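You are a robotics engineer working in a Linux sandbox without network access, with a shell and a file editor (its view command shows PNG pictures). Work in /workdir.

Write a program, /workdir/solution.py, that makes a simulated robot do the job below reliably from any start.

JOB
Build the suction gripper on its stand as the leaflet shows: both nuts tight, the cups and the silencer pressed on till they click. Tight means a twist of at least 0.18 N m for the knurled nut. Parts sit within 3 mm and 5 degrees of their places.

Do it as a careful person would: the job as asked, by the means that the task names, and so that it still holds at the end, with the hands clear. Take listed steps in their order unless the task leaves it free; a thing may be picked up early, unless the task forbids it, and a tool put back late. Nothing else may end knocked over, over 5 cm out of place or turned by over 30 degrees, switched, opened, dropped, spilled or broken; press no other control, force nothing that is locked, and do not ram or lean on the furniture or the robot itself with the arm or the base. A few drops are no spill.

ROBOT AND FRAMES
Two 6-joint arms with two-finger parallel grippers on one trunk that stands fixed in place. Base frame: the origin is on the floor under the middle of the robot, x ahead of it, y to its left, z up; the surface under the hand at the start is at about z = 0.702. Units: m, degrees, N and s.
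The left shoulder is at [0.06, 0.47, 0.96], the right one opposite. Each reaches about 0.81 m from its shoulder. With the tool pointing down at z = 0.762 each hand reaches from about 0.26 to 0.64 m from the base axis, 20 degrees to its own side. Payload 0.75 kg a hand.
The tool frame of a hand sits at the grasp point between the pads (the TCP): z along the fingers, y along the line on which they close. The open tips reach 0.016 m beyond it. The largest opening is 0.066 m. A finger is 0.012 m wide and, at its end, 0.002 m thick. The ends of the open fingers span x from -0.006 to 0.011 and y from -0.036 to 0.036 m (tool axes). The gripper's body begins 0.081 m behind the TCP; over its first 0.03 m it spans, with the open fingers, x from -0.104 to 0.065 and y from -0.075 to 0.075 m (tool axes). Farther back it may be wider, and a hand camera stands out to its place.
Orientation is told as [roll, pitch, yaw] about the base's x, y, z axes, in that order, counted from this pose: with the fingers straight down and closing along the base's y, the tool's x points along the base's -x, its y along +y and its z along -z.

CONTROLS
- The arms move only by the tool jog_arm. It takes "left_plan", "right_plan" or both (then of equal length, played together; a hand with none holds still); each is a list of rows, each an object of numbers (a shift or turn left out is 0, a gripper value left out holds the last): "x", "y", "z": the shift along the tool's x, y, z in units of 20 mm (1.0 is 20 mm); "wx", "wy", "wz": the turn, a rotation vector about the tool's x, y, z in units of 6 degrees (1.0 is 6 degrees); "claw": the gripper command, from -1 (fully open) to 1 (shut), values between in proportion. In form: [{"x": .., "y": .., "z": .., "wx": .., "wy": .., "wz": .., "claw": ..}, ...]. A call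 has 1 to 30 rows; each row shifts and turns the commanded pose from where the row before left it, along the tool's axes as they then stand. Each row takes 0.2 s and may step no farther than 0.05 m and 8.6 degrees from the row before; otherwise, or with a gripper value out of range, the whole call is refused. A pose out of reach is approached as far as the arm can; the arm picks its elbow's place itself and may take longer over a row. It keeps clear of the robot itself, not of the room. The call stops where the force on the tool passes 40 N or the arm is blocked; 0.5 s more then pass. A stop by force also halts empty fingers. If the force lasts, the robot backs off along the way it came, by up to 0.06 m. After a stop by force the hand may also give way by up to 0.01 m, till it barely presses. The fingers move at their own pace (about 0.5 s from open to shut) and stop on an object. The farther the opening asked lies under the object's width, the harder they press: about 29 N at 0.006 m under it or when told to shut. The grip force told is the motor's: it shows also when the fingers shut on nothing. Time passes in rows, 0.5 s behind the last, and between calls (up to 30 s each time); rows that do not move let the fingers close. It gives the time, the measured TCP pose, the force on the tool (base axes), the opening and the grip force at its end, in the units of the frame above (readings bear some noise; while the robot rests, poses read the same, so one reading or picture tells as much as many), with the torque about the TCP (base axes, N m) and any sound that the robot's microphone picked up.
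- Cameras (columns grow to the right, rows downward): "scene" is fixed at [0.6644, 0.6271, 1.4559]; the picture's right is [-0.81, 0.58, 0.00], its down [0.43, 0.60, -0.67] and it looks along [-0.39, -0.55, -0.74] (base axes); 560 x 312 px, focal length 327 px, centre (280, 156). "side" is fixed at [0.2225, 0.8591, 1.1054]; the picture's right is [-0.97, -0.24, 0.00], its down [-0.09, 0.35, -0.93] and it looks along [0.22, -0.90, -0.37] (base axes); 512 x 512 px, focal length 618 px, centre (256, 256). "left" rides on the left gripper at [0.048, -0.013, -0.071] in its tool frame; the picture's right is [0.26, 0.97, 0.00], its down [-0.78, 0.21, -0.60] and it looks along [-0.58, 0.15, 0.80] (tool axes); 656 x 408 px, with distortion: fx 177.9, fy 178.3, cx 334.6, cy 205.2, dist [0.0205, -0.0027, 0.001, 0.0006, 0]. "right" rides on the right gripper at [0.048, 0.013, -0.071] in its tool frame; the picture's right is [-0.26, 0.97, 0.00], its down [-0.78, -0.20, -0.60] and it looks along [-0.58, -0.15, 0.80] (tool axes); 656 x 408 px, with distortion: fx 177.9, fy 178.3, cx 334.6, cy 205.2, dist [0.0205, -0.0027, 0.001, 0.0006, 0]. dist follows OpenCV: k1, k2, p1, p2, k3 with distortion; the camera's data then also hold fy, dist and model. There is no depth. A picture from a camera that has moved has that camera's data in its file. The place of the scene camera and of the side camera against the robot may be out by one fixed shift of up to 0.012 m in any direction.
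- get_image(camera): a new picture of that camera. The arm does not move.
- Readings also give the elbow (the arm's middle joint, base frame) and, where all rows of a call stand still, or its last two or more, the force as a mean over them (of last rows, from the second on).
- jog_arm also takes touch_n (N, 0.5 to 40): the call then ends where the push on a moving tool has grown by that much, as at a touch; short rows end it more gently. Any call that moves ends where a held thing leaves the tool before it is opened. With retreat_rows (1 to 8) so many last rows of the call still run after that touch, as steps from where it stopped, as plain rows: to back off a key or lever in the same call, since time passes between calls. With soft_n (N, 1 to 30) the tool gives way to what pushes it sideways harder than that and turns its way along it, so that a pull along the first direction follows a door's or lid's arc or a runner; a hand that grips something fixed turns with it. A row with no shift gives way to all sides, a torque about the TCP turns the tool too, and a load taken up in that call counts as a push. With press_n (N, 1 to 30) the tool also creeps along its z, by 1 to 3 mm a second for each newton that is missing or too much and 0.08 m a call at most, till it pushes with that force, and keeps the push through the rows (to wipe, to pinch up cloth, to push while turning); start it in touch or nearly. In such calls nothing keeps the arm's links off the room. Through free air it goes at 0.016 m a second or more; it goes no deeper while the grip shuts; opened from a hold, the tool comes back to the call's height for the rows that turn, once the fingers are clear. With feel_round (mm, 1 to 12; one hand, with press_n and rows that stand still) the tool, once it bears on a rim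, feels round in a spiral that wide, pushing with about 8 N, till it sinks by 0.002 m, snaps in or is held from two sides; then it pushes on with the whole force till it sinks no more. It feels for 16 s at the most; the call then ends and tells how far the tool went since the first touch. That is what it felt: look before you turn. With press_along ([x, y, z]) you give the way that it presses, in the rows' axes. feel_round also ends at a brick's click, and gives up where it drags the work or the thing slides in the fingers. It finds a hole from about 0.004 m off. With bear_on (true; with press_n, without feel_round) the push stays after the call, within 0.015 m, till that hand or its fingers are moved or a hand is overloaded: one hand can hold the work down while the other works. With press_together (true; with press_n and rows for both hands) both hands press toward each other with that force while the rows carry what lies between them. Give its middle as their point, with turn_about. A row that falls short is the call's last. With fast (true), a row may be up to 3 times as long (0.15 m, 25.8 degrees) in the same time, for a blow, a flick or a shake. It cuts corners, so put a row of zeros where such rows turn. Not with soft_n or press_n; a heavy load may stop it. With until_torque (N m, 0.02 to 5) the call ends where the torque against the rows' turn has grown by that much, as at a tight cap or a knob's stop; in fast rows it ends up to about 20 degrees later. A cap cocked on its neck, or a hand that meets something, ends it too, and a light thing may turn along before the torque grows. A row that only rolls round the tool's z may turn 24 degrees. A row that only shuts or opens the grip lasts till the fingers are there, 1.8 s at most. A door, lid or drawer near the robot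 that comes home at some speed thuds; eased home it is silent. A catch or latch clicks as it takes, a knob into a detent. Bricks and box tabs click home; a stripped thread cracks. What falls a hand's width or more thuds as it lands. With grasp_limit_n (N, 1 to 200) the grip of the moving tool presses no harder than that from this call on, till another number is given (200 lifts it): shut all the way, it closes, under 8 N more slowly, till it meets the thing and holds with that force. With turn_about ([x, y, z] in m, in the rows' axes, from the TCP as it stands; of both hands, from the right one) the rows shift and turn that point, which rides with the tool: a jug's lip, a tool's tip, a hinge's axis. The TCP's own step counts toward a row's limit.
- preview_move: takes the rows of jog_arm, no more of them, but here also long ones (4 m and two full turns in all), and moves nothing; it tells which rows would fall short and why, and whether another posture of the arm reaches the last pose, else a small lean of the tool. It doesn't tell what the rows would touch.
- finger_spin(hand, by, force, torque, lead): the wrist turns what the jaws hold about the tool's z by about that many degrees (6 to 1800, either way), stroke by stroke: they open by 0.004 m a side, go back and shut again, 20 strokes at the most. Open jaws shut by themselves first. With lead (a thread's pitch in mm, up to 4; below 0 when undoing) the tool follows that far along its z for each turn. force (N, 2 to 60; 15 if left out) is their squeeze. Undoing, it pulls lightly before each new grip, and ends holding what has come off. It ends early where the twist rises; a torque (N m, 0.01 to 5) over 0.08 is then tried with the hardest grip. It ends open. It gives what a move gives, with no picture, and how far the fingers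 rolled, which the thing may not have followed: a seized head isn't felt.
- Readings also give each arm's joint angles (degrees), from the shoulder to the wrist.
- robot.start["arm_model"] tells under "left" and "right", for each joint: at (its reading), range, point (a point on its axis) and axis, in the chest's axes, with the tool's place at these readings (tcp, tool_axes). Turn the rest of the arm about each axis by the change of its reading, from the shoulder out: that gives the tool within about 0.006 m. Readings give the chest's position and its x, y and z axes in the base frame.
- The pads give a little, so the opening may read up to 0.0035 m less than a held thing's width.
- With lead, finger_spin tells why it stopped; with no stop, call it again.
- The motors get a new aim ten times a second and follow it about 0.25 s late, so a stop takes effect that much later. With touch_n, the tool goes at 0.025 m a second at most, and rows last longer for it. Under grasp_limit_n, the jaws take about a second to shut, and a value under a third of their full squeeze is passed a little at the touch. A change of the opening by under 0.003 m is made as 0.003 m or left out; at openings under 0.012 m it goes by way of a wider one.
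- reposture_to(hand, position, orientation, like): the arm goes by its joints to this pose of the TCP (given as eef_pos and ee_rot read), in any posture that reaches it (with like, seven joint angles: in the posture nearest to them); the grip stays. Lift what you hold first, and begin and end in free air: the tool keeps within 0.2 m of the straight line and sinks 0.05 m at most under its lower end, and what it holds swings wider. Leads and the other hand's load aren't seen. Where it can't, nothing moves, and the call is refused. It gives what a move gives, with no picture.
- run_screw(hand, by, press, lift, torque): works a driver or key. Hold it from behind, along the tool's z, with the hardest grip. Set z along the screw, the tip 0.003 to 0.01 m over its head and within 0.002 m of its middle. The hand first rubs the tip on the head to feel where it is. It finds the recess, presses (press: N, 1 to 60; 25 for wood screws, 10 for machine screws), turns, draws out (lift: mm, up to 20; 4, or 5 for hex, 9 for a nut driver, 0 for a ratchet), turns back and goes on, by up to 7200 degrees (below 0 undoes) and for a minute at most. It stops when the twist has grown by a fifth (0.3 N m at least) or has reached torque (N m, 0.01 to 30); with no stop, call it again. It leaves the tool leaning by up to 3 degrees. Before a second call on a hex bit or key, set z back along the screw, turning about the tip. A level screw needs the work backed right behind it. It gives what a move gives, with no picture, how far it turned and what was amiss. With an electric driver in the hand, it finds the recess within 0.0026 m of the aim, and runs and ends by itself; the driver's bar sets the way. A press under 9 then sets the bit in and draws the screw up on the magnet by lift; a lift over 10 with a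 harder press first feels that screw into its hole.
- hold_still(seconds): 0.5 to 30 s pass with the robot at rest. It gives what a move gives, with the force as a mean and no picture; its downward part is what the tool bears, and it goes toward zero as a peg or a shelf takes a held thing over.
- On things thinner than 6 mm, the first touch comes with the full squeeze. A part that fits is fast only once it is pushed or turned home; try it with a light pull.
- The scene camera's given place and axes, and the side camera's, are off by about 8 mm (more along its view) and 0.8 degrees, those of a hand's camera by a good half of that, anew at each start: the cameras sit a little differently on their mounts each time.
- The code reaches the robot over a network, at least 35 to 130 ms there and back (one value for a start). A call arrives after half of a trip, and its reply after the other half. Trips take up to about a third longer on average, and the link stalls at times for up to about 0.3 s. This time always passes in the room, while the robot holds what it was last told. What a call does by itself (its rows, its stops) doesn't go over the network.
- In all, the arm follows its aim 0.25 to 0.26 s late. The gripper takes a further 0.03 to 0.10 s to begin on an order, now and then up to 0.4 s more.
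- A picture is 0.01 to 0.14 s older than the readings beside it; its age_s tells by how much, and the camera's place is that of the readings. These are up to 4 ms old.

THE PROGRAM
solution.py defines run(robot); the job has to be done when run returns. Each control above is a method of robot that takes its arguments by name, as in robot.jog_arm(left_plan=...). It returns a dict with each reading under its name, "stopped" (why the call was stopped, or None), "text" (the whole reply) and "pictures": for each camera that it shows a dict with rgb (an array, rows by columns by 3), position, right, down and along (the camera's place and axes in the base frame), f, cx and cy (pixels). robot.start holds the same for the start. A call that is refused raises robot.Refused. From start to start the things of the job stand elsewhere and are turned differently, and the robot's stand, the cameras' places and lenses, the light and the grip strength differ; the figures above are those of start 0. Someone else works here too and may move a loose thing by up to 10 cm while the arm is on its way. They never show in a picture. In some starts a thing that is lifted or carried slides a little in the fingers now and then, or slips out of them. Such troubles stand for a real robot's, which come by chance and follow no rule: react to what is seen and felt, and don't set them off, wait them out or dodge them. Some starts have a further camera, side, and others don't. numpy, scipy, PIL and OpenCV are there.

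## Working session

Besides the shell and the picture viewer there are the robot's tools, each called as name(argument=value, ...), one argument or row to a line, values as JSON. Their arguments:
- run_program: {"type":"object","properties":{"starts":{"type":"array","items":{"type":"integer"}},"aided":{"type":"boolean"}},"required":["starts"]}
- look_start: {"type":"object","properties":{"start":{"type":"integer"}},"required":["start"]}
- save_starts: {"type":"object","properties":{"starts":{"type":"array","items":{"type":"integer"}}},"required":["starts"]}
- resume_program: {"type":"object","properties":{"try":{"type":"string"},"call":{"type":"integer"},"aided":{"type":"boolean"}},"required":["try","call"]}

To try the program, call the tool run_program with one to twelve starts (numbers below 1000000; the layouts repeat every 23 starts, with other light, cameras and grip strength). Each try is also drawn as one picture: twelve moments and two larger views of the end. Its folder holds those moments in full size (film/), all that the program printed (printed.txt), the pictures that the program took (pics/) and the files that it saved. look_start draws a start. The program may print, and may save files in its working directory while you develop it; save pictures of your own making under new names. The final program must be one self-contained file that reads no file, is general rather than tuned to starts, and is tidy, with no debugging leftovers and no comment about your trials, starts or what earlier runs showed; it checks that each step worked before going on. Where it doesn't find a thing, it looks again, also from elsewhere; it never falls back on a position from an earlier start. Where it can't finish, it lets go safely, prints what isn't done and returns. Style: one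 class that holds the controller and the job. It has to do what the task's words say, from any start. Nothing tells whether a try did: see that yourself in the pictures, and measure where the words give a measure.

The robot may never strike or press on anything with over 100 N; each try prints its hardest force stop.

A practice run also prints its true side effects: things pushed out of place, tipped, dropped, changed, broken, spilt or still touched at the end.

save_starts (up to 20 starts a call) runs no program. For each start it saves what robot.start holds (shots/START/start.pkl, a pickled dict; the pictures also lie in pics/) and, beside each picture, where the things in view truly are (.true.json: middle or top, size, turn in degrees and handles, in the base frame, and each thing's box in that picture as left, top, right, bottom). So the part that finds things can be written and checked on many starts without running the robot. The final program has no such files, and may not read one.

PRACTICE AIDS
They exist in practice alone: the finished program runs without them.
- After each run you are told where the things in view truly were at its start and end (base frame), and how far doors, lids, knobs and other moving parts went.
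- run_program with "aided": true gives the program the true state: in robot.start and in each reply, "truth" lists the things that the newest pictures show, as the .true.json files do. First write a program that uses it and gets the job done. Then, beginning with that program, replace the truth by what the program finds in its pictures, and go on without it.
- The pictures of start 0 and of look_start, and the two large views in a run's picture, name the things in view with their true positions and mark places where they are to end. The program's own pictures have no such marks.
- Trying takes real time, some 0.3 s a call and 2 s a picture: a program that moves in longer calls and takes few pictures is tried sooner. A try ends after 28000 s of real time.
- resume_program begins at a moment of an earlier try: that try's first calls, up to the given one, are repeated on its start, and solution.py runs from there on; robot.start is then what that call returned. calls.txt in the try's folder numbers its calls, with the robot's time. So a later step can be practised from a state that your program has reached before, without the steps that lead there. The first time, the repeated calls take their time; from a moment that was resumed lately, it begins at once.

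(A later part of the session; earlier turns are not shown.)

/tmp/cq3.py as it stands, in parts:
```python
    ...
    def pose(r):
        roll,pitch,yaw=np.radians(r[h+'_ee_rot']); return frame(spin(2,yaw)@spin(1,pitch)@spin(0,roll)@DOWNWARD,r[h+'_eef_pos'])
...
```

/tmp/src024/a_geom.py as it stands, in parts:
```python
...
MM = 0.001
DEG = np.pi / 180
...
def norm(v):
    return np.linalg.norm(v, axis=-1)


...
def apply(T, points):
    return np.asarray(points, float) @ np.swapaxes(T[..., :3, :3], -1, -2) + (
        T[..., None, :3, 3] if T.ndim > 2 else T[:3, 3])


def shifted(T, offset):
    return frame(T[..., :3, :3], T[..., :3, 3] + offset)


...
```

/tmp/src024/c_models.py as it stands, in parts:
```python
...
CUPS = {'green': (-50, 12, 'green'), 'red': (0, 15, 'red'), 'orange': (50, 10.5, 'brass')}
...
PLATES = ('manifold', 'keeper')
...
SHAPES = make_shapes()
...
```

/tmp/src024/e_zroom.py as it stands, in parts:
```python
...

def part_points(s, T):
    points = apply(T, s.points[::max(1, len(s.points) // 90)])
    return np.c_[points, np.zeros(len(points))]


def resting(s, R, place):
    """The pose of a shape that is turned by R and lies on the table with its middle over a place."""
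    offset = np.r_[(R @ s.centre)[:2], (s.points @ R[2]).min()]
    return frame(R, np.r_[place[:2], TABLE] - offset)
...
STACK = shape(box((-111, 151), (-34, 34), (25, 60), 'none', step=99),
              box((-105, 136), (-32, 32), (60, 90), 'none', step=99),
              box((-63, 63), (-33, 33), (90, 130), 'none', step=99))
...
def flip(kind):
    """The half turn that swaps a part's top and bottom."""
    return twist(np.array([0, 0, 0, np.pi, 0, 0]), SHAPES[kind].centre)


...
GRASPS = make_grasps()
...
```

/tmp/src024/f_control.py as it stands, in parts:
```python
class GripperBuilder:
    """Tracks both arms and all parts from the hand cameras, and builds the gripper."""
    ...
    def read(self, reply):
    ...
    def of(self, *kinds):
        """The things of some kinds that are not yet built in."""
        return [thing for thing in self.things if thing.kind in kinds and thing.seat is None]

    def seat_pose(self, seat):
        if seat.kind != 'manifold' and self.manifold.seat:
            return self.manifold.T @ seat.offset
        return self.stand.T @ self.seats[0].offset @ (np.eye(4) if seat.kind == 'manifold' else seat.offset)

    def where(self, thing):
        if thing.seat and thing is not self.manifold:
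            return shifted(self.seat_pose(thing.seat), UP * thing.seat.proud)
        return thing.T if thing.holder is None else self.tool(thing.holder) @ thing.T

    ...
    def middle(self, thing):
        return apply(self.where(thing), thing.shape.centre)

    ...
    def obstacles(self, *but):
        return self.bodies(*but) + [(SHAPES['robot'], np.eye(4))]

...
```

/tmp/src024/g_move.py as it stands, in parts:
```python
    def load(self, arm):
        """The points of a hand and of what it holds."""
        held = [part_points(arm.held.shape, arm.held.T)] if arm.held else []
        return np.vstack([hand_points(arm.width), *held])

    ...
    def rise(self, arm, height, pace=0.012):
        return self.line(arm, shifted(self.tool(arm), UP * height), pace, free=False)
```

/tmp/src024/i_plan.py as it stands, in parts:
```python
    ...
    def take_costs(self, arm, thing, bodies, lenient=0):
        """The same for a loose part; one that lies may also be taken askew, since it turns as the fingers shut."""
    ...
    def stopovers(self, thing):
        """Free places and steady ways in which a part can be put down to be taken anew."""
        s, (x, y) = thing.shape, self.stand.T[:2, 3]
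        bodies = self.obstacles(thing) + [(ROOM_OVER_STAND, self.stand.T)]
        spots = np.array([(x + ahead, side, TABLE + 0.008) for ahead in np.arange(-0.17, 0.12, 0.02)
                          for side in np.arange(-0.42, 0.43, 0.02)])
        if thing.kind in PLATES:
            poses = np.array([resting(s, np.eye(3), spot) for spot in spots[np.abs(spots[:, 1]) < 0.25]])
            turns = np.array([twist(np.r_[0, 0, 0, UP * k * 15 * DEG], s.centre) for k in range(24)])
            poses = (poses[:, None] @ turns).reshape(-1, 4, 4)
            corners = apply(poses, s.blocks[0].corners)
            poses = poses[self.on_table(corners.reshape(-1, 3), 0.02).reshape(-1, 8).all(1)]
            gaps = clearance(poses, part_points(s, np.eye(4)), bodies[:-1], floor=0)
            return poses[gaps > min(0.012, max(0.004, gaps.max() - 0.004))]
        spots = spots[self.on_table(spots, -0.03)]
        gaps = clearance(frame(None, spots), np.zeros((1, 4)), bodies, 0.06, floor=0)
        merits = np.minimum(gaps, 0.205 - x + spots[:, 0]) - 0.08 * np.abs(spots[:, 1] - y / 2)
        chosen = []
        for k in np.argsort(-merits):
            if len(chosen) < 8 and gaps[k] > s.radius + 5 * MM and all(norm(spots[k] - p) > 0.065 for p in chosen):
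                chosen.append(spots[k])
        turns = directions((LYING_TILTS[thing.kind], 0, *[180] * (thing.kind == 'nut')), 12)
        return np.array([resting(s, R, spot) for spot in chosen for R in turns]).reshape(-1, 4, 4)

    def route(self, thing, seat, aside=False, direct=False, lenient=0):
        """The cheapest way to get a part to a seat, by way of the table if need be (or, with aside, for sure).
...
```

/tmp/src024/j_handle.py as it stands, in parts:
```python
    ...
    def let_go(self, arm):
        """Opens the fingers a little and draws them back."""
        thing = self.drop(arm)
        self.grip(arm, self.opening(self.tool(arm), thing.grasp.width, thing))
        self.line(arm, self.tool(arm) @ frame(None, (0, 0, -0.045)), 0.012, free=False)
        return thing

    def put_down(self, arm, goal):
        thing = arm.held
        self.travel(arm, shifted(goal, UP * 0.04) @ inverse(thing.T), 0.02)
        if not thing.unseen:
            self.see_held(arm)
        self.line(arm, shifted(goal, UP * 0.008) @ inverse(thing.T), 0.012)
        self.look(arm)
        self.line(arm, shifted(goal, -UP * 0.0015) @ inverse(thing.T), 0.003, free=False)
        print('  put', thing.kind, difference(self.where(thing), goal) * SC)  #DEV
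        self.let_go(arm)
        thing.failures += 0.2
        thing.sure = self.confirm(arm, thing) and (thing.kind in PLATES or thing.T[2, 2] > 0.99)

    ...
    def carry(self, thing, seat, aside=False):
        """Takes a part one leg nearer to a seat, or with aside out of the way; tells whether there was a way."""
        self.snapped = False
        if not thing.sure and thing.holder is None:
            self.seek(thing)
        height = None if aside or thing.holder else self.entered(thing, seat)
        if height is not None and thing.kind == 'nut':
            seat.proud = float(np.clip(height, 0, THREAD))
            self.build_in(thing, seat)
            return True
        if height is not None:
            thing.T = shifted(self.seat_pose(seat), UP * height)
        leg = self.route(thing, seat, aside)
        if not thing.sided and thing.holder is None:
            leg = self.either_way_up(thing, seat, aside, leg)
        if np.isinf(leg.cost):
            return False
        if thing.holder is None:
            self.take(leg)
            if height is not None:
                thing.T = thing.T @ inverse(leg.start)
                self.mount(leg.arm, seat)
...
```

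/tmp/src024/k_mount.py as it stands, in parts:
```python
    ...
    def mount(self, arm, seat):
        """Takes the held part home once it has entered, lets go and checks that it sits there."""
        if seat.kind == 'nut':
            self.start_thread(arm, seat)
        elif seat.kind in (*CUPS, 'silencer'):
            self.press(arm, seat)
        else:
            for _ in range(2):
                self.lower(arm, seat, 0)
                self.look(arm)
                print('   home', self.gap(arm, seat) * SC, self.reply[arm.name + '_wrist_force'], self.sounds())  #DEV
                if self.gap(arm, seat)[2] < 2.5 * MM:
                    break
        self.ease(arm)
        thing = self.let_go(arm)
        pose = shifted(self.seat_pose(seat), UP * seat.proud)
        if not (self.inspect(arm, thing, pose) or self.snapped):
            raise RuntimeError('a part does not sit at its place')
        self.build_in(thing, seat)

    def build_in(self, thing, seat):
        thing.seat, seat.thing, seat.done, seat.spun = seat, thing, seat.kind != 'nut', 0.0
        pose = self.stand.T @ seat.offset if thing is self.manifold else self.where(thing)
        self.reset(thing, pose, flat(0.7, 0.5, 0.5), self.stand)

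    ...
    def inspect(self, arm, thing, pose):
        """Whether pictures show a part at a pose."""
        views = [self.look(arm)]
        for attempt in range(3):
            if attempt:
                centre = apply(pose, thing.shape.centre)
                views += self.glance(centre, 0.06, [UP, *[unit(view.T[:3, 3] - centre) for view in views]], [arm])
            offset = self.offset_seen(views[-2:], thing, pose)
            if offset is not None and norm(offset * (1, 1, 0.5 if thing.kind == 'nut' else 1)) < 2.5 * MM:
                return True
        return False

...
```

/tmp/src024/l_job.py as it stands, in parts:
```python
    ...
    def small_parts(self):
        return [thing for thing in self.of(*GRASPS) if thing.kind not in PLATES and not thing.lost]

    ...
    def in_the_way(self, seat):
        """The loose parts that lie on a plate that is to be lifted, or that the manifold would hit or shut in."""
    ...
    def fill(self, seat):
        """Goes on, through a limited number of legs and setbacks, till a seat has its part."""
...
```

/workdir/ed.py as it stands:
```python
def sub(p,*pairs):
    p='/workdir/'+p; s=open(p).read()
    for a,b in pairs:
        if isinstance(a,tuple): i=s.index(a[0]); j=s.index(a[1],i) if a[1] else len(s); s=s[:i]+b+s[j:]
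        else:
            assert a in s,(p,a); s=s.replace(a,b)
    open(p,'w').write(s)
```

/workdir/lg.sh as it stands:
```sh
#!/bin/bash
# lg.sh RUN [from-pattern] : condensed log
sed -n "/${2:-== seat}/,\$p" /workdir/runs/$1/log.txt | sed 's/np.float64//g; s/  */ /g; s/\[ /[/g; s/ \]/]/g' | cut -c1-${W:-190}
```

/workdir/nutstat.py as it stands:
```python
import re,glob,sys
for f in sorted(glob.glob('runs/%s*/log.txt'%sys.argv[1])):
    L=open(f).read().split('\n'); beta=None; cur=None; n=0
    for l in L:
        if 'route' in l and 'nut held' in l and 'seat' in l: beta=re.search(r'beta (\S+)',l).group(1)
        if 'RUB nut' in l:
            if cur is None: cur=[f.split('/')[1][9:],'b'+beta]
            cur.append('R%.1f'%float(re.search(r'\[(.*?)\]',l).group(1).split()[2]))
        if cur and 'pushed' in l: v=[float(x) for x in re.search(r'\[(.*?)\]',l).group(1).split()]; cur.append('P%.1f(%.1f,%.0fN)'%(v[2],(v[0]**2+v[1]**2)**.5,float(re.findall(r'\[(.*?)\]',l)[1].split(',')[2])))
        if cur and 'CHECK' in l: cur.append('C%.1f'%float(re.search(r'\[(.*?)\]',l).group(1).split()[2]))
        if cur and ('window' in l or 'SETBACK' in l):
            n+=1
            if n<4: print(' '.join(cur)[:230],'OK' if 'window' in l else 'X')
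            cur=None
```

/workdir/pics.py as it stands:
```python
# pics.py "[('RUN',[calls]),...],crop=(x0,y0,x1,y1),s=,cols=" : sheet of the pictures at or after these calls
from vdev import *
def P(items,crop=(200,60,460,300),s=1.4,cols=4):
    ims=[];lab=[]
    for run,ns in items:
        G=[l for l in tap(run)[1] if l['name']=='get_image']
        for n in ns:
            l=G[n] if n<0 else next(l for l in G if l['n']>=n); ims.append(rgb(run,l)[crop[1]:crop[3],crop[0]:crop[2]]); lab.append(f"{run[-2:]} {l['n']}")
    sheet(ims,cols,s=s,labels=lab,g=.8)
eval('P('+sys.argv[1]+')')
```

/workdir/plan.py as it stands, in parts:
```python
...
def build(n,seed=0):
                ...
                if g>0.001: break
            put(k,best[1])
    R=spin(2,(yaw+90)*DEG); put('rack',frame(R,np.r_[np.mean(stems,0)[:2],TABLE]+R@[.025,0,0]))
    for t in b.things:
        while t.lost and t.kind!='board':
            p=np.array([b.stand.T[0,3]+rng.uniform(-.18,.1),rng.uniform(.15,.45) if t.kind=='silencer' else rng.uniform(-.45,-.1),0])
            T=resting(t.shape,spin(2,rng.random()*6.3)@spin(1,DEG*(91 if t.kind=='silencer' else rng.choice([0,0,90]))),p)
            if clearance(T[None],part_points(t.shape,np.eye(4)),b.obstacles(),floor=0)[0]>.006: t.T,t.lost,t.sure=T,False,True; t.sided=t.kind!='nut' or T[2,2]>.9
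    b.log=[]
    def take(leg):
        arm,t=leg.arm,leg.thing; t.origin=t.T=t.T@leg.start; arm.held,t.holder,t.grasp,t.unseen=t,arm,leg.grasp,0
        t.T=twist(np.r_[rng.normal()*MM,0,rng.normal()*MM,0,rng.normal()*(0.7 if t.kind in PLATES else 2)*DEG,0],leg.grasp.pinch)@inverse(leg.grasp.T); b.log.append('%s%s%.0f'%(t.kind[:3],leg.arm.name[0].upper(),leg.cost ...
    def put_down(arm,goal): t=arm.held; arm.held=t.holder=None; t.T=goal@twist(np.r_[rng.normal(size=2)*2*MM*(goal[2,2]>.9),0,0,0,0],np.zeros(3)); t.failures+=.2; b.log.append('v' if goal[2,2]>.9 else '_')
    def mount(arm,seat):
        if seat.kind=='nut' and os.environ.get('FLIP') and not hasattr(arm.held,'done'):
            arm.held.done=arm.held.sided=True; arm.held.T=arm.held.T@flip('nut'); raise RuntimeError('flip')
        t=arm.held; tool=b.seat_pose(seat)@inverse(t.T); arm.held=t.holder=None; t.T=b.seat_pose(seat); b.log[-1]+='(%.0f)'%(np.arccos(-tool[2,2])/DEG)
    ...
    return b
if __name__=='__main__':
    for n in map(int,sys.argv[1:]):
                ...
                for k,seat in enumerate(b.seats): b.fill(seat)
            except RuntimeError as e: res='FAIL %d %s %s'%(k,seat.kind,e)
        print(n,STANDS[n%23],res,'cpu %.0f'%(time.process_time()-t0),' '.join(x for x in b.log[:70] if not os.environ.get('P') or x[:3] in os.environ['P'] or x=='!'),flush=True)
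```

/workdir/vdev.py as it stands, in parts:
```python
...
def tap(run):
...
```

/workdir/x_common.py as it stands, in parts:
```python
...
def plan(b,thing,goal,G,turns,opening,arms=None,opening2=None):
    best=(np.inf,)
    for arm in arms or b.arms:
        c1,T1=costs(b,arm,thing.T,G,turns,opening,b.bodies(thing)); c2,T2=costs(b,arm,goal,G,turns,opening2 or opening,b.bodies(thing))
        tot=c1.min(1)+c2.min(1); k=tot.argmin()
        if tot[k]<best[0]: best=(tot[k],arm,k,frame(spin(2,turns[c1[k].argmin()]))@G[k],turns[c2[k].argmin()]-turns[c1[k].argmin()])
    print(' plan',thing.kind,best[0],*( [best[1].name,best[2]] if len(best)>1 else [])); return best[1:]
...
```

```bash
cd /workdir && W=170 ./lg.sh 024_start89 '== seat 11' | grep -av 'manifold [01B]\|stand\|keeper [01B]' | awk '/seek nut stage 0 .502/{exit} {print}' | grep -av '^ #' | tail -26; W=150 ./lg.sh 024_start89 '== seat 11' | grep -a 'nut hint .502.97' | head -6; python3 pics.py "[('024_start89',[708,712,717]),('024_start81',[1015]),('024_start78',[838,844])],crop=(180,60,480,300),s=1.5,cols=3"
```

```text
 route nut held 9.9 right skew 0 toll 0.0 beta -36 h 9 seat
 nut 0.89/92 q0.81 [-0.1 0.2 -0.2 0.8 0.9 0.]
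 nut 0.87/90 q0.79 [-0. 0.1 -0.1 0. 0.2 0.]
 hover [-0.96 0.82 18.07 0.26 0.37 -0.01] w 24.3
 landed [5.48 1.83 1.79 0.5 -1.3 -0.15] slow [-0.49 0.87] [-5.7, -5.0, 7.4]
 RUB nut 0 [3.33 2.08 1.83 1.58 -1.09 1.31] [-5.7, -5.1, 8.7]
 nut 0.86/88 q0.78 [0. 0. 0.1 0. 0.1 0.]
 pushed [7.08 4.27 2.54 1.94 -1.75 1.29] [-4.8, -2.6, 0.8] []
 nut 0.91/94 q0.82 [0. -0. -0. -0.3 -0.1 0.]
 hover [1.23 1.27 18.69 -0.03 -0.5 0.29] w 24.3
 landed [3.02 -0.89 1.97 -0.55 -1.46 -0.12] slow [-0.48 0.88] [1.1, 0.0, 1.7]
 RUB nut 1 [0.65 0.14 1.78 0.67 -0.94 0.17] [-5.6, -2.9, 2.3]
 nut 0.94/98 q0.81 [-0. -0. -0.1 0.2 0.3 0.]
 pushed [0.51 0.35 1.58 0.82 -0.66 0.3] [-9.7, -6.2, 4.5] []
 nut 0.89/91 q0.80 [0. 0. -0. -0.2 -0.1 -0.]
 hover [0.02 -0.19 15.53 0.41 -0.4 0.18] w 24.3
 landed [3.95 -1.76 1.59 0.21 -1.7 -0.31] slow [-0.48 0.88] [-4.2, -3.3, 3.0]
 RUB nut 2 [0.63 -0.63 0.24 1.62 -1.09 0.49] [-1.7, -1.9, 2.0]
 nut 0.92/95 q0.86 [0. -0. 0.1 -0.1 -0. -0.]
 pushed [0.61 -0.39 -2.21 1.44 -1. 0.59] [-9.5, -5.3, 1.9] []
 nut 0.91/95 q0.85 [0. -0. 0.1 -0.1 -0. -0.]
 THREAD False [0.78 -0.43 7.24 1.37 -1.05 0.64] [-3.5, -2.6, 1.7]
 CHECK nut q 0.63 [0.06 -0.14 -5.94 -1.54 -0.32 0.01]
 CHECK nut q 0.67 [0.17 0.11 -6.05 -0.86 -0.66 0.04]
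 CHECK nut q 0.65 [0.03 0.35 -5.79 0.32 -0.34 -0.01]
 SETBACK a part does not sit at its place [] 
 nut hint [502.97 -73.39 793.17] 3 True q 0.30 m 82 s 0.73 [505.46 -71.08 789.14] tilt 3
 nut hint [502.97 -73.39 793.17] 3 True q 0.34 m 90 s 0.75 [504.95 -70.77 789.44] tilt 4
 nut hint [502.97 -73.39 793.17] 3 True q 0.36 m 93 s 0.75 [504.92 -70.84 789.23] tilt 5
 nut hint [502.97 -73.39 793.17] 3 True q 0.34 m 93 s 0.74 [503.72 -72.98 794.97] tilt 4
 nut hint [502.97 -73.39 793.17] 3 True q 0.25 m 66 s 0.73 [504.36 -72.18 788.05] tilt 8
 nut hint [502.97 -73.39 793.17] 3 True q 0.31 m 81 s 0.68 [504.43 -72.02 789.26] tilt 5
```

View /workdir/v/a.png

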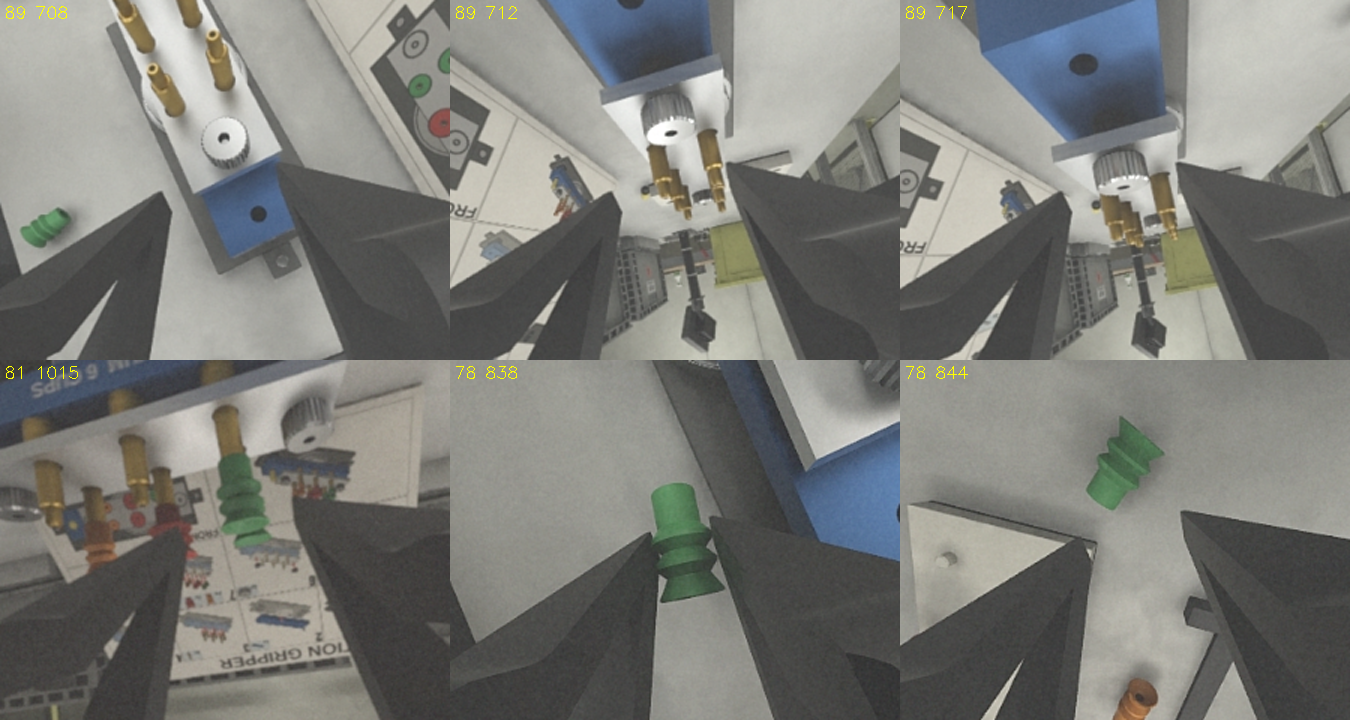

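```bash
cd /workdir && cat > /tmp/c78.py <<'EOF'
import sys; sys.path.insert(0,'/workdir')
from vdev import *
st,L=tap('024_start78')
for l in L:
    if 836<=l['n']<=843 and l['name']=='jog_arm':
        r=l['r']; h=[k for k in l['kw'] if k.endswith('_plan')][0][:-5]; print(l['n'],h,len(l['kw'][h+'_plan']),np.array(r[h+'_eef_pos'])*1e3,r[h+'_ee_rot'],r[h+'_grip_width'],r[h+'_grip_force'],r['time_s'],(r['stopped'] or '')[:40])
EOF
python3 /tmp/c78.py; for d in runs/02[1-4]_start*; do n=$(grep -ac 'SETBACK a part slipped' $d/log.txt); [ $n -gt 0 ] && echo -n "${d#runs/}:$n "; done; echo; for d in runs/02[1-4]_start*; do grep -a -B8 'SETBACK a part slipped' $d/log.txt | grep -a 'route.* held\|shut \|SETBACK' | awk '{printf "%s %s | ", $1, $2} /SETBACK/{print $0}' | sed 's/SETBACK a part slipped out of the fingers//' | cut -c1-130; done
```

```text
836 right 6 [337.2 -50.9 745.7] [2.4, 36.3, -99.8] 0.0189 5.4 1509.7 
837 right 3 [338.  -51.3 772.2] [2.6, 36.4, -99.9] 0.0189 4.9 1510.8 
839 right 27 [341.    6.5 841.1] [26.9, 31.4, -57.9] 0.0 19.7 1513.9 stopped in row 8 (right hand): the held 
840 right 1 [340.3   6.1 840.4] [26.6, 31.3, -57.9] 0.0319 0.0 1514.8 
841 right 2 [336.7  -6.6 854.8] [26.3, 31.1, -58.5] 0.0319 0.0 1515.8 
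842 right 1 [336.9  -7.4 862.3] [25.7, 31.1, -59.5] 0.0319 0.0 1516.5 
843 right 14 [ 276.3 -236.8  770.1] [2.1, 13.9, 30.8] 0.0319 0.0 1519.9 
021_start22:1 021_start5:2 021_start8:1 022_start28:2 022_start41:1 023_start48:1 023_start49:2 023_start52:2 023_start57:3 024_start78:2 024_start81:1 024_start84:1 024_start87:1 024_start88:1 
SETBACK the |   SETBACK the part in the hand is not seen as it should be []
route green | SETBACK a |    ['heard: thud', 'stopped in row 22 (right hand): the held thing left the tool; the commanded pose is 
shut manifold | route manifold | SETBACK a |    ['stopped in row 6 (right hand): the held thing left the tool; the commanded pose 
shut keeper | route keeper | SETBACK a |    ['stopped in row 30 (right hand): the held thing left the tool; the commanded pose is 
shut nut | route nut | SETBACK a |    ['stopped in row 5 (right hand): the held thing left the tool; the commanded pose is now the
SETBACK a |   SETBACK a part has moved in the fingers [] 
route stem | SETBACK a |    ['stopped in row 22 (left hand): the held thing left the tool; the commanded pose is now the measured 
shut stem | SETBACK a |    ['stopped in row 6 (right hand): the held thing left the tool; the commanded pose is now the measured o
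shut stem | route stem | SETBACK a |    ['stopped in row 5 (left hand): the held thing left the tool; the commanded pose is now th
shut nut | route nut | SETBACK a |    ['heard: thud', 'stopped in row 12 (right hand): the held thing left the tool; the commanded
shut nut | SETBACK a |    ['stopped in row 6 (left hand): the held thing left the tool; the commanded pose is now the measured one
shut nut | route nut | SETBACK a |    ['stopped in row 29 (left hand): the held thing left the tool; the commanded pose is now the
shut keeper | route keeper | SETBACK a |    ['stopped in row 6 (right hand): the held thing left the tool; the commanded pose is n
shut keeper | route keeper | SETBACK a |    ['stopped in row 4 (left hand): the held thing left the tool; the commanded pose is no
shut manifold | SETBACK a |    ['stopped in row 3 (right hand): the held thing left the tool; the commanded pose is now the measur
shut stem | SETBACK a |    ['stopped in row 3 (left hand): the held thing left the tool; the commanded pose is now the measured on
shut nut | route nut | SETBACK a |    ['stopped in row 1 (right hand): the held thing left the tool; the commanded pose is now the
shut nut | SETBACK a |    ['stopped in row 6 (left hand): the held thing left the tool; the commanded pose is now the measured one
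shut green | route green | SETBACK a |    ['heard: thud, thud, thud', 'stopped in row 8 (right hand): the held thing left the tool
shut manifold | SETBACK a |    ['stopped in row 6 (left hand): the held thing left the tool; the commanded pose is now the measure
shut orange | route orange | SETBACK a |    ['stopped in row 7 (right hand): the held thing left the tool; the commanded pose is n
shut nut | route nut | SETBACK a |    ['stopped in row 8 (right hand): the held thing left the tool; the commanded pose is now the
shut nut | SETBACK a |    ['stopped in row 6 (right hand): the held thing left the tool; the commanded pose is now the measured on
```

```bash
cd /workdir; cat > /tmp/ck.py <<'EOF'
import sys; sys.path.insert(0,'/workdir')
from vdev import *
def ck(run,k):
    f=glob.glob(f'/workdir/runs/{run}/ck{k}_*.pkl')[0]
    b=GripperBuilder.__new__(GripperBuilder); vars(b).update(pickle.load(open(f,'rb'))); b.robot=None; b.snapped=False
    for t in b.things: t.shape=SHAPES[t.kind]
    return b
EOF
cat > /tmp/c81.py <<'EOF'
exec(open('/tmp/ck.py').read())
for run,k in (('024_start81',0),('021_start12',0),('024_start81',12),('024_start81',16)):
    if not glob.glob(f'/workdir/runs/{run}/ck{k}_*.pkl'): continue
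    b=ck(run,k); print(run,k,'stand',b.stand.T[:3,3]*1e3,'leaflet',b.leaflet.T[:3,3]*1e3)
    for t in b.of('red'):
        if t.lost: continue
        stack=[(STACK,b.stand.T)]; gone=b.of(*PLATES)
        print('  ',b.middle(t)*1e3,t.T[:3,2],[[round(min(b.take_costs(a,t,bodies,l).min() for a in b.arms),1) for l in (0,1,2)] for bodies in (b.obstacles(t),b.obstacles(t,*gone)+stack,b.obstacles(t,b.leaflet))])
    if k==0: print('  blockers',[(t.kind,b.middle(t)*1e3) for t in b.in_the_way(b.seats[0])])
EOF
python3 /tmp/c81.py; ls runs | grep 'start12$\|start35$\|start58$'; grep -a 'route.* red \[54' runs/02[12]_start{12,35}/log.txt runs/024_start81/log.txt | uniq | cut -c1-200 | head; cat runs/02[2-4]*/log.txt | grep -a '^  put ' | tr -d '[]' | awk '{print $5, $2}' | sort -n | tail -6 | tr '\n' ';'; python3 pics.py "[('024_start81',[40,50,60])],crop=(0,0,656,408),s=0.7,cols=3" ; grep -a -B9 'found red \[ 548.78' runs/024_start81/log.txt | grep -a '#'
```

```text
024_start81 0 stand [455.31 -24.15 701.88] leaflet [561.57 -17.97 704.13]
   [ 278.73 -389.57  718.  ] [-0.01 -0.01  1.  ] [[np.float64(0.6), np.float64(0.6), np.float64(0.5)], [np.float64(0.6), np.float64(0.6), np.float64(0.5)], [np.float64(0.6), np.float64(0.6), np.float64(0.5)]]
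   [ 549.12 -129.23  724.1 ] [ 0.48  0.   -0.88] [[np.float64(0.9), np.float64(0.8), np.float64(0.8)], [np.float64(inf), np.float64(inf), np.float64(inf)], [np.float64(0.8), np.float64(0.8), np.float64(0.7)]]
  blockers [('red', array([ 549.12, -129.23,  724.1 ]))]
024_start81 12 stand [455.69 -24.63 701.55] leaflet [561.57 -17.97 704.13]
   [ 278.73 -389.57  718.  ] [-0.01 -0.01  1.  ] [[np.float64(0.6), np.float64(0.6), np.float64(0.5)], [np.float64(0.6), np.float64(0.6), np.float64(0.5)], [np.float64(0.6), np.float64(0.6), np.float64(0.5)]]
   [ 548.78 -129.83  723.99] [ 0.48  0.   -0.88] [[np.float64(1.6), np.float64(1.2), np.float64(1.1)], [np.float64(inf), np.float64(inf), np.float64(inf)], [np.float64(1.0), np.float64(0.9), np.float64(0.9)]]
024_start81 16 stand [455.55 -24.68 701.45] leaflet [561.57 -17.97 704.13]
   [ 548.78 -129.83  723.99] [ 0.48  0.   -0.88] [[np.float64(inf), np.float64(inf), np.float64(2.8)], [np.float64(inf), np.float64(inf), np.float64(inf)], [np.float64(1.0), np.float64(0.9), np.float64(0.9)]]
022_start35
4.87 silencer;5.94 silencer;7.91 keeper;9.27 keeper;10. manifold;11.6 manifold;     #85 right [ 530.54 -126.01  780.5 ]
     #87 right [ 544.96 -150.71  783.03]grep: runs/02[12]_start12/log.txt: No such file or directory
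```

```bash
cd /workdir && grep -a '^  put \(man\|kee\)' runs/02[1-4]*/log.txt | sed 's/runs.//; s/.log.txt//' | tr -d '[]' | awk '$6>3.5' | cut -c1-120; cat > /tmp/ed3.py <<'EOF'
import sys; sys.path.insert(0,'/workdir')
from ed import sub
sub('src/e_zroom.py',
("""def part_points(s, T):
    points = apply(T, s.points[::max(1, len(s.points) // 90)])
""","""def part_points(s, T):
    \"\"\"Points on a part's rims and, for a plate, all through it, so that no small thing fits between them.\"\"\"
    points = s.points[::max(1, len(s.points) // 90)]
    for low, high in (b.corners[[0, 7]] for b in s.blocks):
        xs, ys = np.arange(low[0], high[0], 14 * MM), np.linspace(low[1], high[1], 5)[1:-1]
        points = np.vstack([points, list(product(xs, ys, [6 * MM]))])
    points = apply(T, points)
"""))
sub('src/i_plan.py',
("*[180] * (thing.kind == 'nut')), 12)","*[180] * (thing.kind in ('nut', *CUPS))), 12)"))
EOF
python3 /tmp/ed3.py; cat > /tmp/c81.py <<'EOF'
exec(open('/tmp/ck.py').read())
for run,k in (('024_start81',0),('024_start81',16)):
    b=ck(run,k); t=max(b.of('red'),key=lambda t:b.middle(t)[0]); b.rng=np.random.default_rng(0)
    for leg in range(4):
        r=b.route(t,b.seats[16],aside=k==0 and leg==0)
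        if r.goal is None: break
        t.T=r.goal
        if k==0 and leg==0: m=b.manifold; m.seat=b.seats[0]; m.T=b.stand.T@b.seats[0].offset
b=ck('024_start79',0)
for step in range(3):
    for t in b.in_the_way(b.seats[0])[:1]:
        r=b.route(t,next(s for s in b.seats if s.kind==t.kind),aside=True); t.T=r.goal
r=b.route(b.manifold,b.seats[0]); print(np.arctan2(r.goal[1,0],r.goal[0,0])/DEG); b.manifold.T=r.goal; b.route(b.manifold,b.seats[0])
EOF
python3 /tmp/c81.py | cut -c1-200
```

```text
021_start1:  put manifold  0.82  5.61 10.39  1.05 -0.16  0.14
022_start35:  put manifold  6.68 -3.23 10.   -1.29 -0.52  0.12
022_start40:  put keeper  3.57  4.06  9.27  0.35 -0.63 -0.38
024_start79:  put manifold 14.72  0.17 11.6  -0.78 -1.23  0.33
024_start86:  put keeper  3.22  4.95  7.91  0.78 -0.29 -0.32
  route red [ 549.12 -129.23  724.1 ] 17.5 right skew 0 toll 0.0 beta -170 h 17 (array([285.31,  20.  , 734.  ]), array([ 0.,  0., -1.]))
  route red [285.31  20.   718.  ] 10.2 left skew 0 toll 0.0 beta -130 h 17 (array([325.31,  -4.02, 715.3 ]), array([-0.  , -1.  ,  0.05]))
  route red [325.31 -20.   716.14] 3.3 right skew 0 toll 0.0 beta 45 h 17 seat
  route!! red [ 548.78 -129.83  723.99] 15.8 right skew 0 toll 0.0 beta -160 h 17 (array([ 325.55, -180.  ,  734.  ]), array([ 0.,  0., -1.]))
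  route red [ 325.55 -180.    718.  ] 10.2 right skew 0 toll 0.0 beta -130 h 17 (array([ 305.55, -244.02,  715.3 ]), array([-0.  , -1.  ,  0.05]))
  route red [ 305.55 -260.    716.14] 3.4 right skew 0 toll 0.0 beta 55 h 17 seat
  route red [ 473.98 -149.38  729.03] 5.5 right skew 0 toll 0.0 beta 10 h 17 (array([ 330.08, -240.  ,  702.  ]), array([0., 0., 1.]))
  route orange [ 432.16 -165.01  723.37] 9.0 right skew 0 toll 0.0 beta -80 h 17 (array([290.08,  35.98, 710.81]), array([-0.  , -1.  ,  0.05]))
  route manifold [407.22 122.73 729.18] 7.1 left skew 0 toll 0.0 beta 0 h 13 (array([355.26,  39.32, 701.5 ]), array([0., 0., 1.]))
-105.0
  route manifold [350.08  20.   728.5 ] 2.3 right skew 0 toll 0.0 beta -15 h 13 seat
```

```bash
cd /workdir && for r in 024_start86 022_start40 022_start35 021_start1; do echo $r; grep -a 'route\|^  put\|SETBACK' runs/$r/log.txt | grep -a -B1 -A2 -m1 'put \(man\|kee\).* \(7.91\|9.27\|10\.39\|10\.  \)' | sed 's/  */ /g' | cut -c1-170; done; cat > /tmp/c86.py <<'EOF'
exec(open('/tmp/ck.py').read())
import re
for run,k,kind in (('024_start86',9,'keeper'),('022_start40',9,'keeper'),('022_start35',0,'manifold')):
    b=ck(run,k); l=next(l for l in open(f'/workdir/runs/{run}/log.txt',errors='ignore') if f'route {kind} held' in l or f'route! {kind} held' in l)
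    g=np.array(re.search(r'array\(\[(.*?)\]',l)[1].split(','),float)*MM
    print(run,g*1e3,[(t.kind,np.round((b.middle(t)-g)[:2]*1e3)) for t in b.small_parts() if norm((b.middle(t)-g)[:2])<0.13],'lost',[t.kind for t in b.things if t.lost])
EOF
python3 /tmp/c86.py
```

```text
024_start86
 route keeper held 8.1 right skew 0 toll 0.0 beta -5 h 4 (array([332.29, 0. , 702. ]), array([0., 0., 1.]))
 put keeper [ 3.22 4.95 7.91 0.78 -0.29 -0.32]
 route keeper [336.04 4.4 714.8 ] 3.4 left skew 0 toll 0.0 beta 10 h 5 seat
 route keeper held 2.3 left skew 0 toll 0.0 beta 10 h 5 seat
022_start40
 route keeper held 8.6 right skew 0 toll 0.0 beta -4 h 3 (array([332.6, 0. , 702. ]), array([0., 0., 1.]))
 put keeper [ 3.57 4.06 9.27 0.35 -0.63 -0.38]
 route keeper [337.01 3.57 715.36] 3.4 left skew 0 toll 0.0 beta 10 h 5 seat
 route keeper held 2.4 left skew 0 toll 0.0 beta 10 h 5 seat
022_start35
 route manifold held 6.2 left skew 0 toll 0.0 beta -6 h 13 (array([305.19, 0. , 701.5 ]), array([0., 0., 1.]))
 put manifold [ 6.68 -3.23 10. -1.29 -0.52 0.12]
 route!! red [ 547.93 -131.43 723.62] inf left skew 0 toll 0.0 beta -180 h 17 seat
 SETBACK a part (orange) was not found [] 
021_start1
 route manifold held 9.0 right skew 0 toll 3.5 beta 33 h 15 (array([373.66, 20. , 701.5 ]), array([0., 0., 1.]))
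 put manifold [ 0.82 5.61 10.39 1.05 -0.16 0.14]
 route!! red [374.39 44.1 717.41] inf left skew 0 toll 0.0 beta -180 h 17 seat
 route!! red [374.39 44.1 717.41] inf left skew 0 toll 0.0 beta -180 h 17 seat
024_start86 [332.29   0.   702.  ] [('nut', array([ 20., -72.])), ('green', array([50., 55.]))] lost []
022_start40 [332.6   0.  702. ] [('nut', array([ 20., -73.])), ('green', array([50., 56.]))] lost []
022_start35 [305.19   0.   701.5 ] [] lost ['nut']
```

```bash
cd /workdir && cat > /tmp/ed4.py <<'EOF'
import sys; sys.path.insert(0,'/workdir')
from ed import sub
sub('src/j_handle.py',
("""        self.let_go(arm)
        thing.failures += 0.2
""","""        if self.where(thing)[2, 3] - goal[2, 3] > 7 * MM and thing.kind in PLATES and thing.failures < 3:
            self.rise(arm, 0.03)
            raise RuntimeError('something lies where a plate was to be put down')
        self.let_go(arm)
        thing.failures += 0.2
"""))
sub('src/k_mount.py',
("""        if not (self.inspect(arm, thing, pose) or self.snapped):
            raise RuntimeError('a part does not sit at its place')
        self.build_in(thing, seat)
""","""        if self.inspect(arm, thing, pose) or self.snapped:
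            return self.build_in(thing, seat)
        if seat.kind == 'nut' and self.inspect(arm, thing, self.seat_pose(seat)):
            thing.T, thing.sided, thing.sure = self.seat_pose(seat) @ flip('nut'), True, True
            raise RuntimeError('a nut slid down its stud, so it is upside down')
        raise RuntimeError('a part does not sit at its place')
"""),
("""        \"\"\"Whether pictures show a part at a pose.\"\"\"
""","""        \"\"\"Whether pictures show a part at a pose; if they show it near that, it is noted there.\"\"\"
"""),
("""                return True
        return False
""","""                return True
            if offset is not None:
                thing.T = shifted(pose, offset)
        return False
"""))
EOF
python3 /tmp/ed4.py; cat > /tmp/c86.py <<'EOF'
exec(open('/tmp/ck.py').read())
for run,k,kind in (('024_start86',9,'keeper'),('022_start40',9,'keeper')):
    b=ck(run,k); t=b.of(kind)[0]; b.rng=np.random.default_rng(0)
    for leg in range(3):
        r=b.route(t,b.seats[k])
        if r.goal is None: break
        t.T=r.goal
EOF
python3 /tmp/c86.py | cut -c1-170; (P=man,kee python3 plan.py $(seq 0 11) > /tmp/pa.txt 2>&1 & P=man,kee python3 plan.py $(seq 12 22) > /tmp/pb.txt 2>&1; wait); cat /tmp/pa.txt /tmp/pb.txt | sed 's/np.float64//' | cut -c1-110
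```

```text
  route keeper [ 504.71 -128.25  719.92] 10.3 right skew 0 toll 0.0 beta 25 h 5 (array([332.38, 100.  , 702.  ]), array([0., 0., 1.]))
  route keeper [332.38 100.   706.  ] 3.9 left skew 0 toll 0.0 beta 10 h 5 seat
  route keeper [ 505.13 -127.05  720.33] 10.3 right skew 0 toll 0.0 beta 25 h 5 (array([332.63, 100.  , 702.  ]), array([0., 0., 1.]))
  route keeper [332.63 100.   706.  ] 3.9 left skew 0 toll 0.0 beta 10 h 5 seat
0 (0.455, 0.07) ok cpu 10 manL3o0(10) keeR4o12(36)
1 (0.505, 0.07) ok cpu 11 manL3o0(20) keeR8o24(46)
2 (0.505, -0.03) ok cpu 9 manL8o0 manR3o0(20) keeR4o12(21)
3 (0.505, 0.02) ok cpu 7 manL4o8(35) keeR5o12(40)
4 (0.455, 0.07) ok cpu 7 manL3o0(10) keeR4o12(35)
5 (0.555, (-0.03)) ok cpu 8 manL10o0 manR5o8(39) keeR7o12(35)
6 (0.555, (0.02)) ok cpu 13 manL23o27(50) keeR13o0 keeL8o12(39)
7 (0.555, -0.03) ok cpu 12 manL10o0 manR5o8(41) keeR6o12(40)
8 (0.505, 0.02) ok cpu 7 manL4o8(31) keeR4o12(35)
9 (0.405, 0.07) ok cpu 7 manL2o0(10) keeR4o24(19)
10 (0.455, (-0.08)) ok cpu 11 manL7o0 manR2o0(15) keeR3o12(10)
11 (0.455, -0.08) ok cpu 9 manL7o0 manR2o0(20) keeR3o0(5)
12 (0.455, 0.02) ok cpu 9 manL5o0(15) keeR4o0(21)
13 (0.455, -0.03) ok cpu 8 manL4o8(31) keeR3o12(11)
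14 (0.505, -0.18) ok cpu 8 manL9o8 manR2o0(10) keeR3o0(5)
15 (0.455, 0.07) ok cpu 9 manL2o0(16) keeR4o12(35)
16 (0.505, (0.02)) ok cpu 10 manL4o8(36) keeR5o12(39)
17 (0.555, (0.12)) ok cpu 8 manL8o0(15) keeR11o0 keeL6o12(30)
18 (0.455, -0.08) ok cpu 9 manL7o0 manR2o0(14) keeR4o0(4)
19 (0.455, (0.07)) ok cpu 9 manL3o0(10) keeR4o12(35)
20 (0.505, (0.02)) ok cpu 6 manL5o0(31) keeR5o12(40)
21 (0.405, 0.02) FAIL 15 green too many tries (no grasp was found) cpu 8 manL3o0(10) keeR3o12(14) ! ! ! ! ! ! 
22 (0.555, -0.13) ok cpu 16 manR17o8 manR10o0(1) keeR4o0(16)
```

```bash
cd /workdir && head -c 700 runs/024_start82/calls.txt; echo; ls runs/024_start82/pics | head -4; cat > plan2.py <<'EOF'
# offline planner on the perceived layouts of logged tries: python3 plan2.py RUN...
exec(open('/tmp/ck.py').read())
import io,contextlib
src=open('/workdir/plan.py').read(); stub=src[src.index("    b.log=[]"):src.index("if __name__")]
exec("def stubbed(b,rng):\n"+stub)
for run in sys.argv[1:]:
    b=ck(run,0); b.rng=np.random.default_rng(int(os.environ.get('SEED',0))); b.deadline=1e9; b.setbacks=(RuntimeError,); b.trouble=None
    for t in b.things: t.sure=True; vars(t).setdefault('sided',True)
    for s in b.seats: s.done=False
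    lost=[t.kind for t in b.things if t.lost and t.kind in GRASPS]
    stubbed(b,np.random.default_rng(int(os.environ.get('SEED',0)))); t0=time.process_time(); res='ok'
    def seek(t): raise KeyError
    b.seek=seek
    with contextlib.redirect_stdout(io.StringIO()):
        for k,seat in enumerate(b.seats):
            try: b.fill(seat)
            except KeyError: pass
            except RuntimeError as e: res='FAIL %d %s %s'%(k,seat.kind,e); break
    import re
    hard=[x for x in b.log if x[:3] in ('man','kee') or (re.match(r'[a-z]{3}[LR](\d+)',x) and int(re.match(r'[a-z]{3}[LR](\d+)',x)[1])>=15)]
    print(run[-2:].strip('t'),'L%d'%(int(run.split('start')[1])%23),res,lost or '',len([x for x in b.log if len(x)>1]),' '.join(hard[:14]),flush=True)
EOF
A=$(ls -d runs/024_* runs/023_* | sed 's/runs.//'); B=$(ls -d runs/022_* runs/021_* | sed 's/runs.//' | while read r; do ls runs/$r/ck0_* >/dev/null 2>&1 && echo $r; done); python3 plan2.py $A > /tmp/pa.txt 2>&1 & python3 plan2.py $B > /tmp/pb.txt 2>&1; wait; cat /tmp/pa.txt /tmp/pb.txt | sort -t L -k2 -n | cut -c1-170
```

```text
1 0.8 s jog_arm
2 0.9 s get_image
3 1.9 s jog_arm
4 2.9 s jog_arm
5 2.9 s get_image
6 3.9 s jog_arm
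7 7.0 s jog_arm
8 8.8 s jog_arm
9 8.8 s get_image
10 10.6 s jog_arm
11 10.6 s get_image
12 14.8 s jog_arm
13 14.9 s get_image
14 17.9 s jog_arm
15 18.0 s get_image
16 23.4 s jog_arm
17 23.5 s get_image
18 28.3 s jog_arm
19 33.2 s jog_arm
20 33.3 s get_image
21 37.6 s jog_arm
22 37.7 s get_image
23 41.7 s jog_arm
24 41.8 s get_image
25 43.8 s jog_arm
26 43.9 s get_image
27 47.8 s jog_arm
28 47.8 s get_image
29 53.0 s jog_arm
30 53.1 s get_image
31 55.1 s jog_arm
32 55.2 s get_image
33 58.6 s jog_arm
34 58.6 s get_image
35 61.8 s jog_arm
36 61.9 s get_image
37 65.1 s jog_arm
38 65.2 s get_image

000_left.json
000_left.png
000_right.json
000_right.png
         ~~~~~~^^^^^^
    try: b.fill(seat)
  File "/workdir/plan2.py", line 16, in <module>
  File "cls", line 1138, in advance
  File "cls", line 1160, in fill
  File "cls", line 770, in entered
  File "cls", line 787, in carry
46 L0 ok  23 manL3o0(10) keeR4o12(35)
AttributeError: 'types.SimpleNamespace' object has no attribute 'inside'
Traceback (most recent call last):
47 L1 ok ['green'] 23 manL3o0(18) keeR7o24(45)
70 L1 ok ['nut'] 24 manL3o0(19) keeR7o24(45)
48 L2 ok  24 manL7o8(45) keeR4o12(20) nutR15
49 L3 ok  25 manL4o8(36) keeR5o12(41)
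50 L4 ok  22 manL3o0(8) keeR4o12(35)
74 L5 ok  26 manL10o0 manR6o8(39) keeR7o12(34)
52 L6 ok  26 manL21o0 manR17o27(43) keeR13o0 keeL9o12(41)
53 L7 ok  27 manL11o0 manR6o8(38) keeR6o12(39)
54 L8 ok  25 manL4o8(30) keeR5o12(35)
78 L9 ok  23 manL2o0(10) keeR4o24(25)
79 L10 ok  26 manL7o0 manR3o0(20) keeR3o12(9)
57 L11 ok  25 silR20s manL7o0 manR3o0(20) keeR3o0(4)
81 L12 ok  27 redR18 manL7o0 manR3o0(18) keeR3o12(10)
82 L13 ok  23 manL4o8(30) keeR3o12(10)
60 L14 ok ['nut'] 27 manL8o0 manR2o0(8) keeR4o0(1) silL29s
84 L15 ok  22 manL2o0(15) keeR4o12(35)
85 L16 ok  26 greR20se oraR19 manL4o8(38) keeR5o12(40)
86 L17 ok  23 manL3o0(5) keeR10o0 keeL4o0(5)
87 L18 ok  26 manL7o0 manR3o0(16) keeR4o12(10)
88 L19 ok  24 manL3o0(6) keeR4o12(35)
89 L20 ok  24 manL6o0(30) keeR5o12(40) nutR15
67 L21 ok  26 greL23se manL3o0(11) keeR3o12(16) greR16
68 L22 ok ['nut'] 27 manR10o8 manR3o0(13) keeR4o0(13) nutR26(22)w60/45
```

```bash
cd /workdir && for n in 70 74 81 82 84 85 86 87 88; do echo -n "$n: "; awk '/== seat/{s=$3} /SETBACK/{sub(/ *SETBACK /,""); sub(/ \[.*/,""); printf "%s:%s; ", s, $0}' runs/024_start$n/log.txt | sed 's/a part //g; s/\(16:no grasp was found; \)\+/.../' | cut -c1-420; echo; done; python3 nutstat.py 024 | cut -c1-200 | tail -24
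```

```text
70: 10:did not go in; 18:the part in the hand is not seen as it should be; 

74: 2:did not go in; 

81: 0:slipped out of the fingers; ...

82: 9:does not sit at its place; 

84: 4:did not go in; 4:does not sit at its place; 12:did not go in; 14:slipped out of the fingers; 

85: 0:has moved in the fingers; 0:did not go in; 

86: 11:the fingers missed a nut; 18:is not where it was; 

87: 0:has moved in the fingers; 10:slipped out of the fingers; 

88: 10:is not where it was; 10:(nut) was not found; 10:has moved in the fingers; 11:slipped out of the fingers; 12:did not go in; 13:did not go in; 

70 b8 R-2.2 P-2.2(3.4,10N) P-2.1(3.3,7N) P-2.2(3.1,10N) R-1.7 P-2.0(4.6,7N) R-2.6 P-3.1(3.6,9N) R0.4 P-2.1(4.2,3N) R-2.0 P-2.1(7.8,8N) R-1.2 P-1.7(4.8,6N) X
70 b8 R-1.5 P-1.8(4.4,10N) R-1.1 P-1.6(6.4,8N) R-1.2 P-4.3(1.4,1N) C0.1 C-0.2 OK
70 b17 R-4.0 P-4.8(1.3,8N) C-2.0 OK
74 b18 R-5.5 P-5.1(2.1,6N) C-0.8 OK
74 b19 R-1.4 P-1.0(4.1,6N) R-2.2 P-5.0(1.5,5N) C-2.5 OK
78 b8 R-2.9 P-5.5(1.0,10N) C-0.8 C-0.9 OK
78 b-35 R-2.5 P-3.6(0.3,4N) C-2.6 C-2.6 OK
81 b8 R-1.0 P-1.9(3.8,6N) R-3.9 P-5.9(1.7,6N) C-0.7 OK
81 b10 R-3.1 P-5.5(0.9,5N) C-4.4 OK
82 b8 R-2.5 P-5.3(1.4,3N) C-0.6 OK
82 b8 R-3.7 P-5.5(1.2,6N) C0.5 OK
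84 b-29 R-2.8 P-4.0(0.6,5N) C-5.4 C-3.5 OK
84 b18 R-4.9 P-5.3(1.8,10N) C-2.0 OK
85 b9 R-3.0 P-5.6(1.7,3N) C-1.4 OK
85 b9 R0.4 P-4.5(1.3,1N) C-0.6 OK
86 b18 R-4.2 P-5.1(1.2,9N) C-2.0 OK
86 b26 R-2.3 P-4.6(1.9,5N) C-0.7 OK
87 b19 R-3.5 P-5.0(2.5,6N) C-1.8 OK
87 b10 R-1.5 P-2.3(4.2,11N) R0.2 P-5.8(1.6,3N) C-0.9 C-0.5 OK
88 b-1 R-5.4 P-5.5(1.1,10N) C-4.1 C-3.4 OK
88 b7 R-2.0 P-2.1(1.4,6N) P-2.1(1.5,6N) P-5.5(1.2,5N) C-5.8 C-3.6 C-1.2 OK
89 b18 R-4.5 P-6.1(2.9,12N) C-1.2 OK
89 b-36 R1.8 P2.5(8.3,1N) R1.8 P1.6(0.6,4N) R0.2 P-2.2(0.7,2N) C-5.9 C-6.0 C-5.8 X
89 b-34 R-5.1 P-5.0(0.6,3N) C-5.6 C-3.6 C-1.5 OK
```

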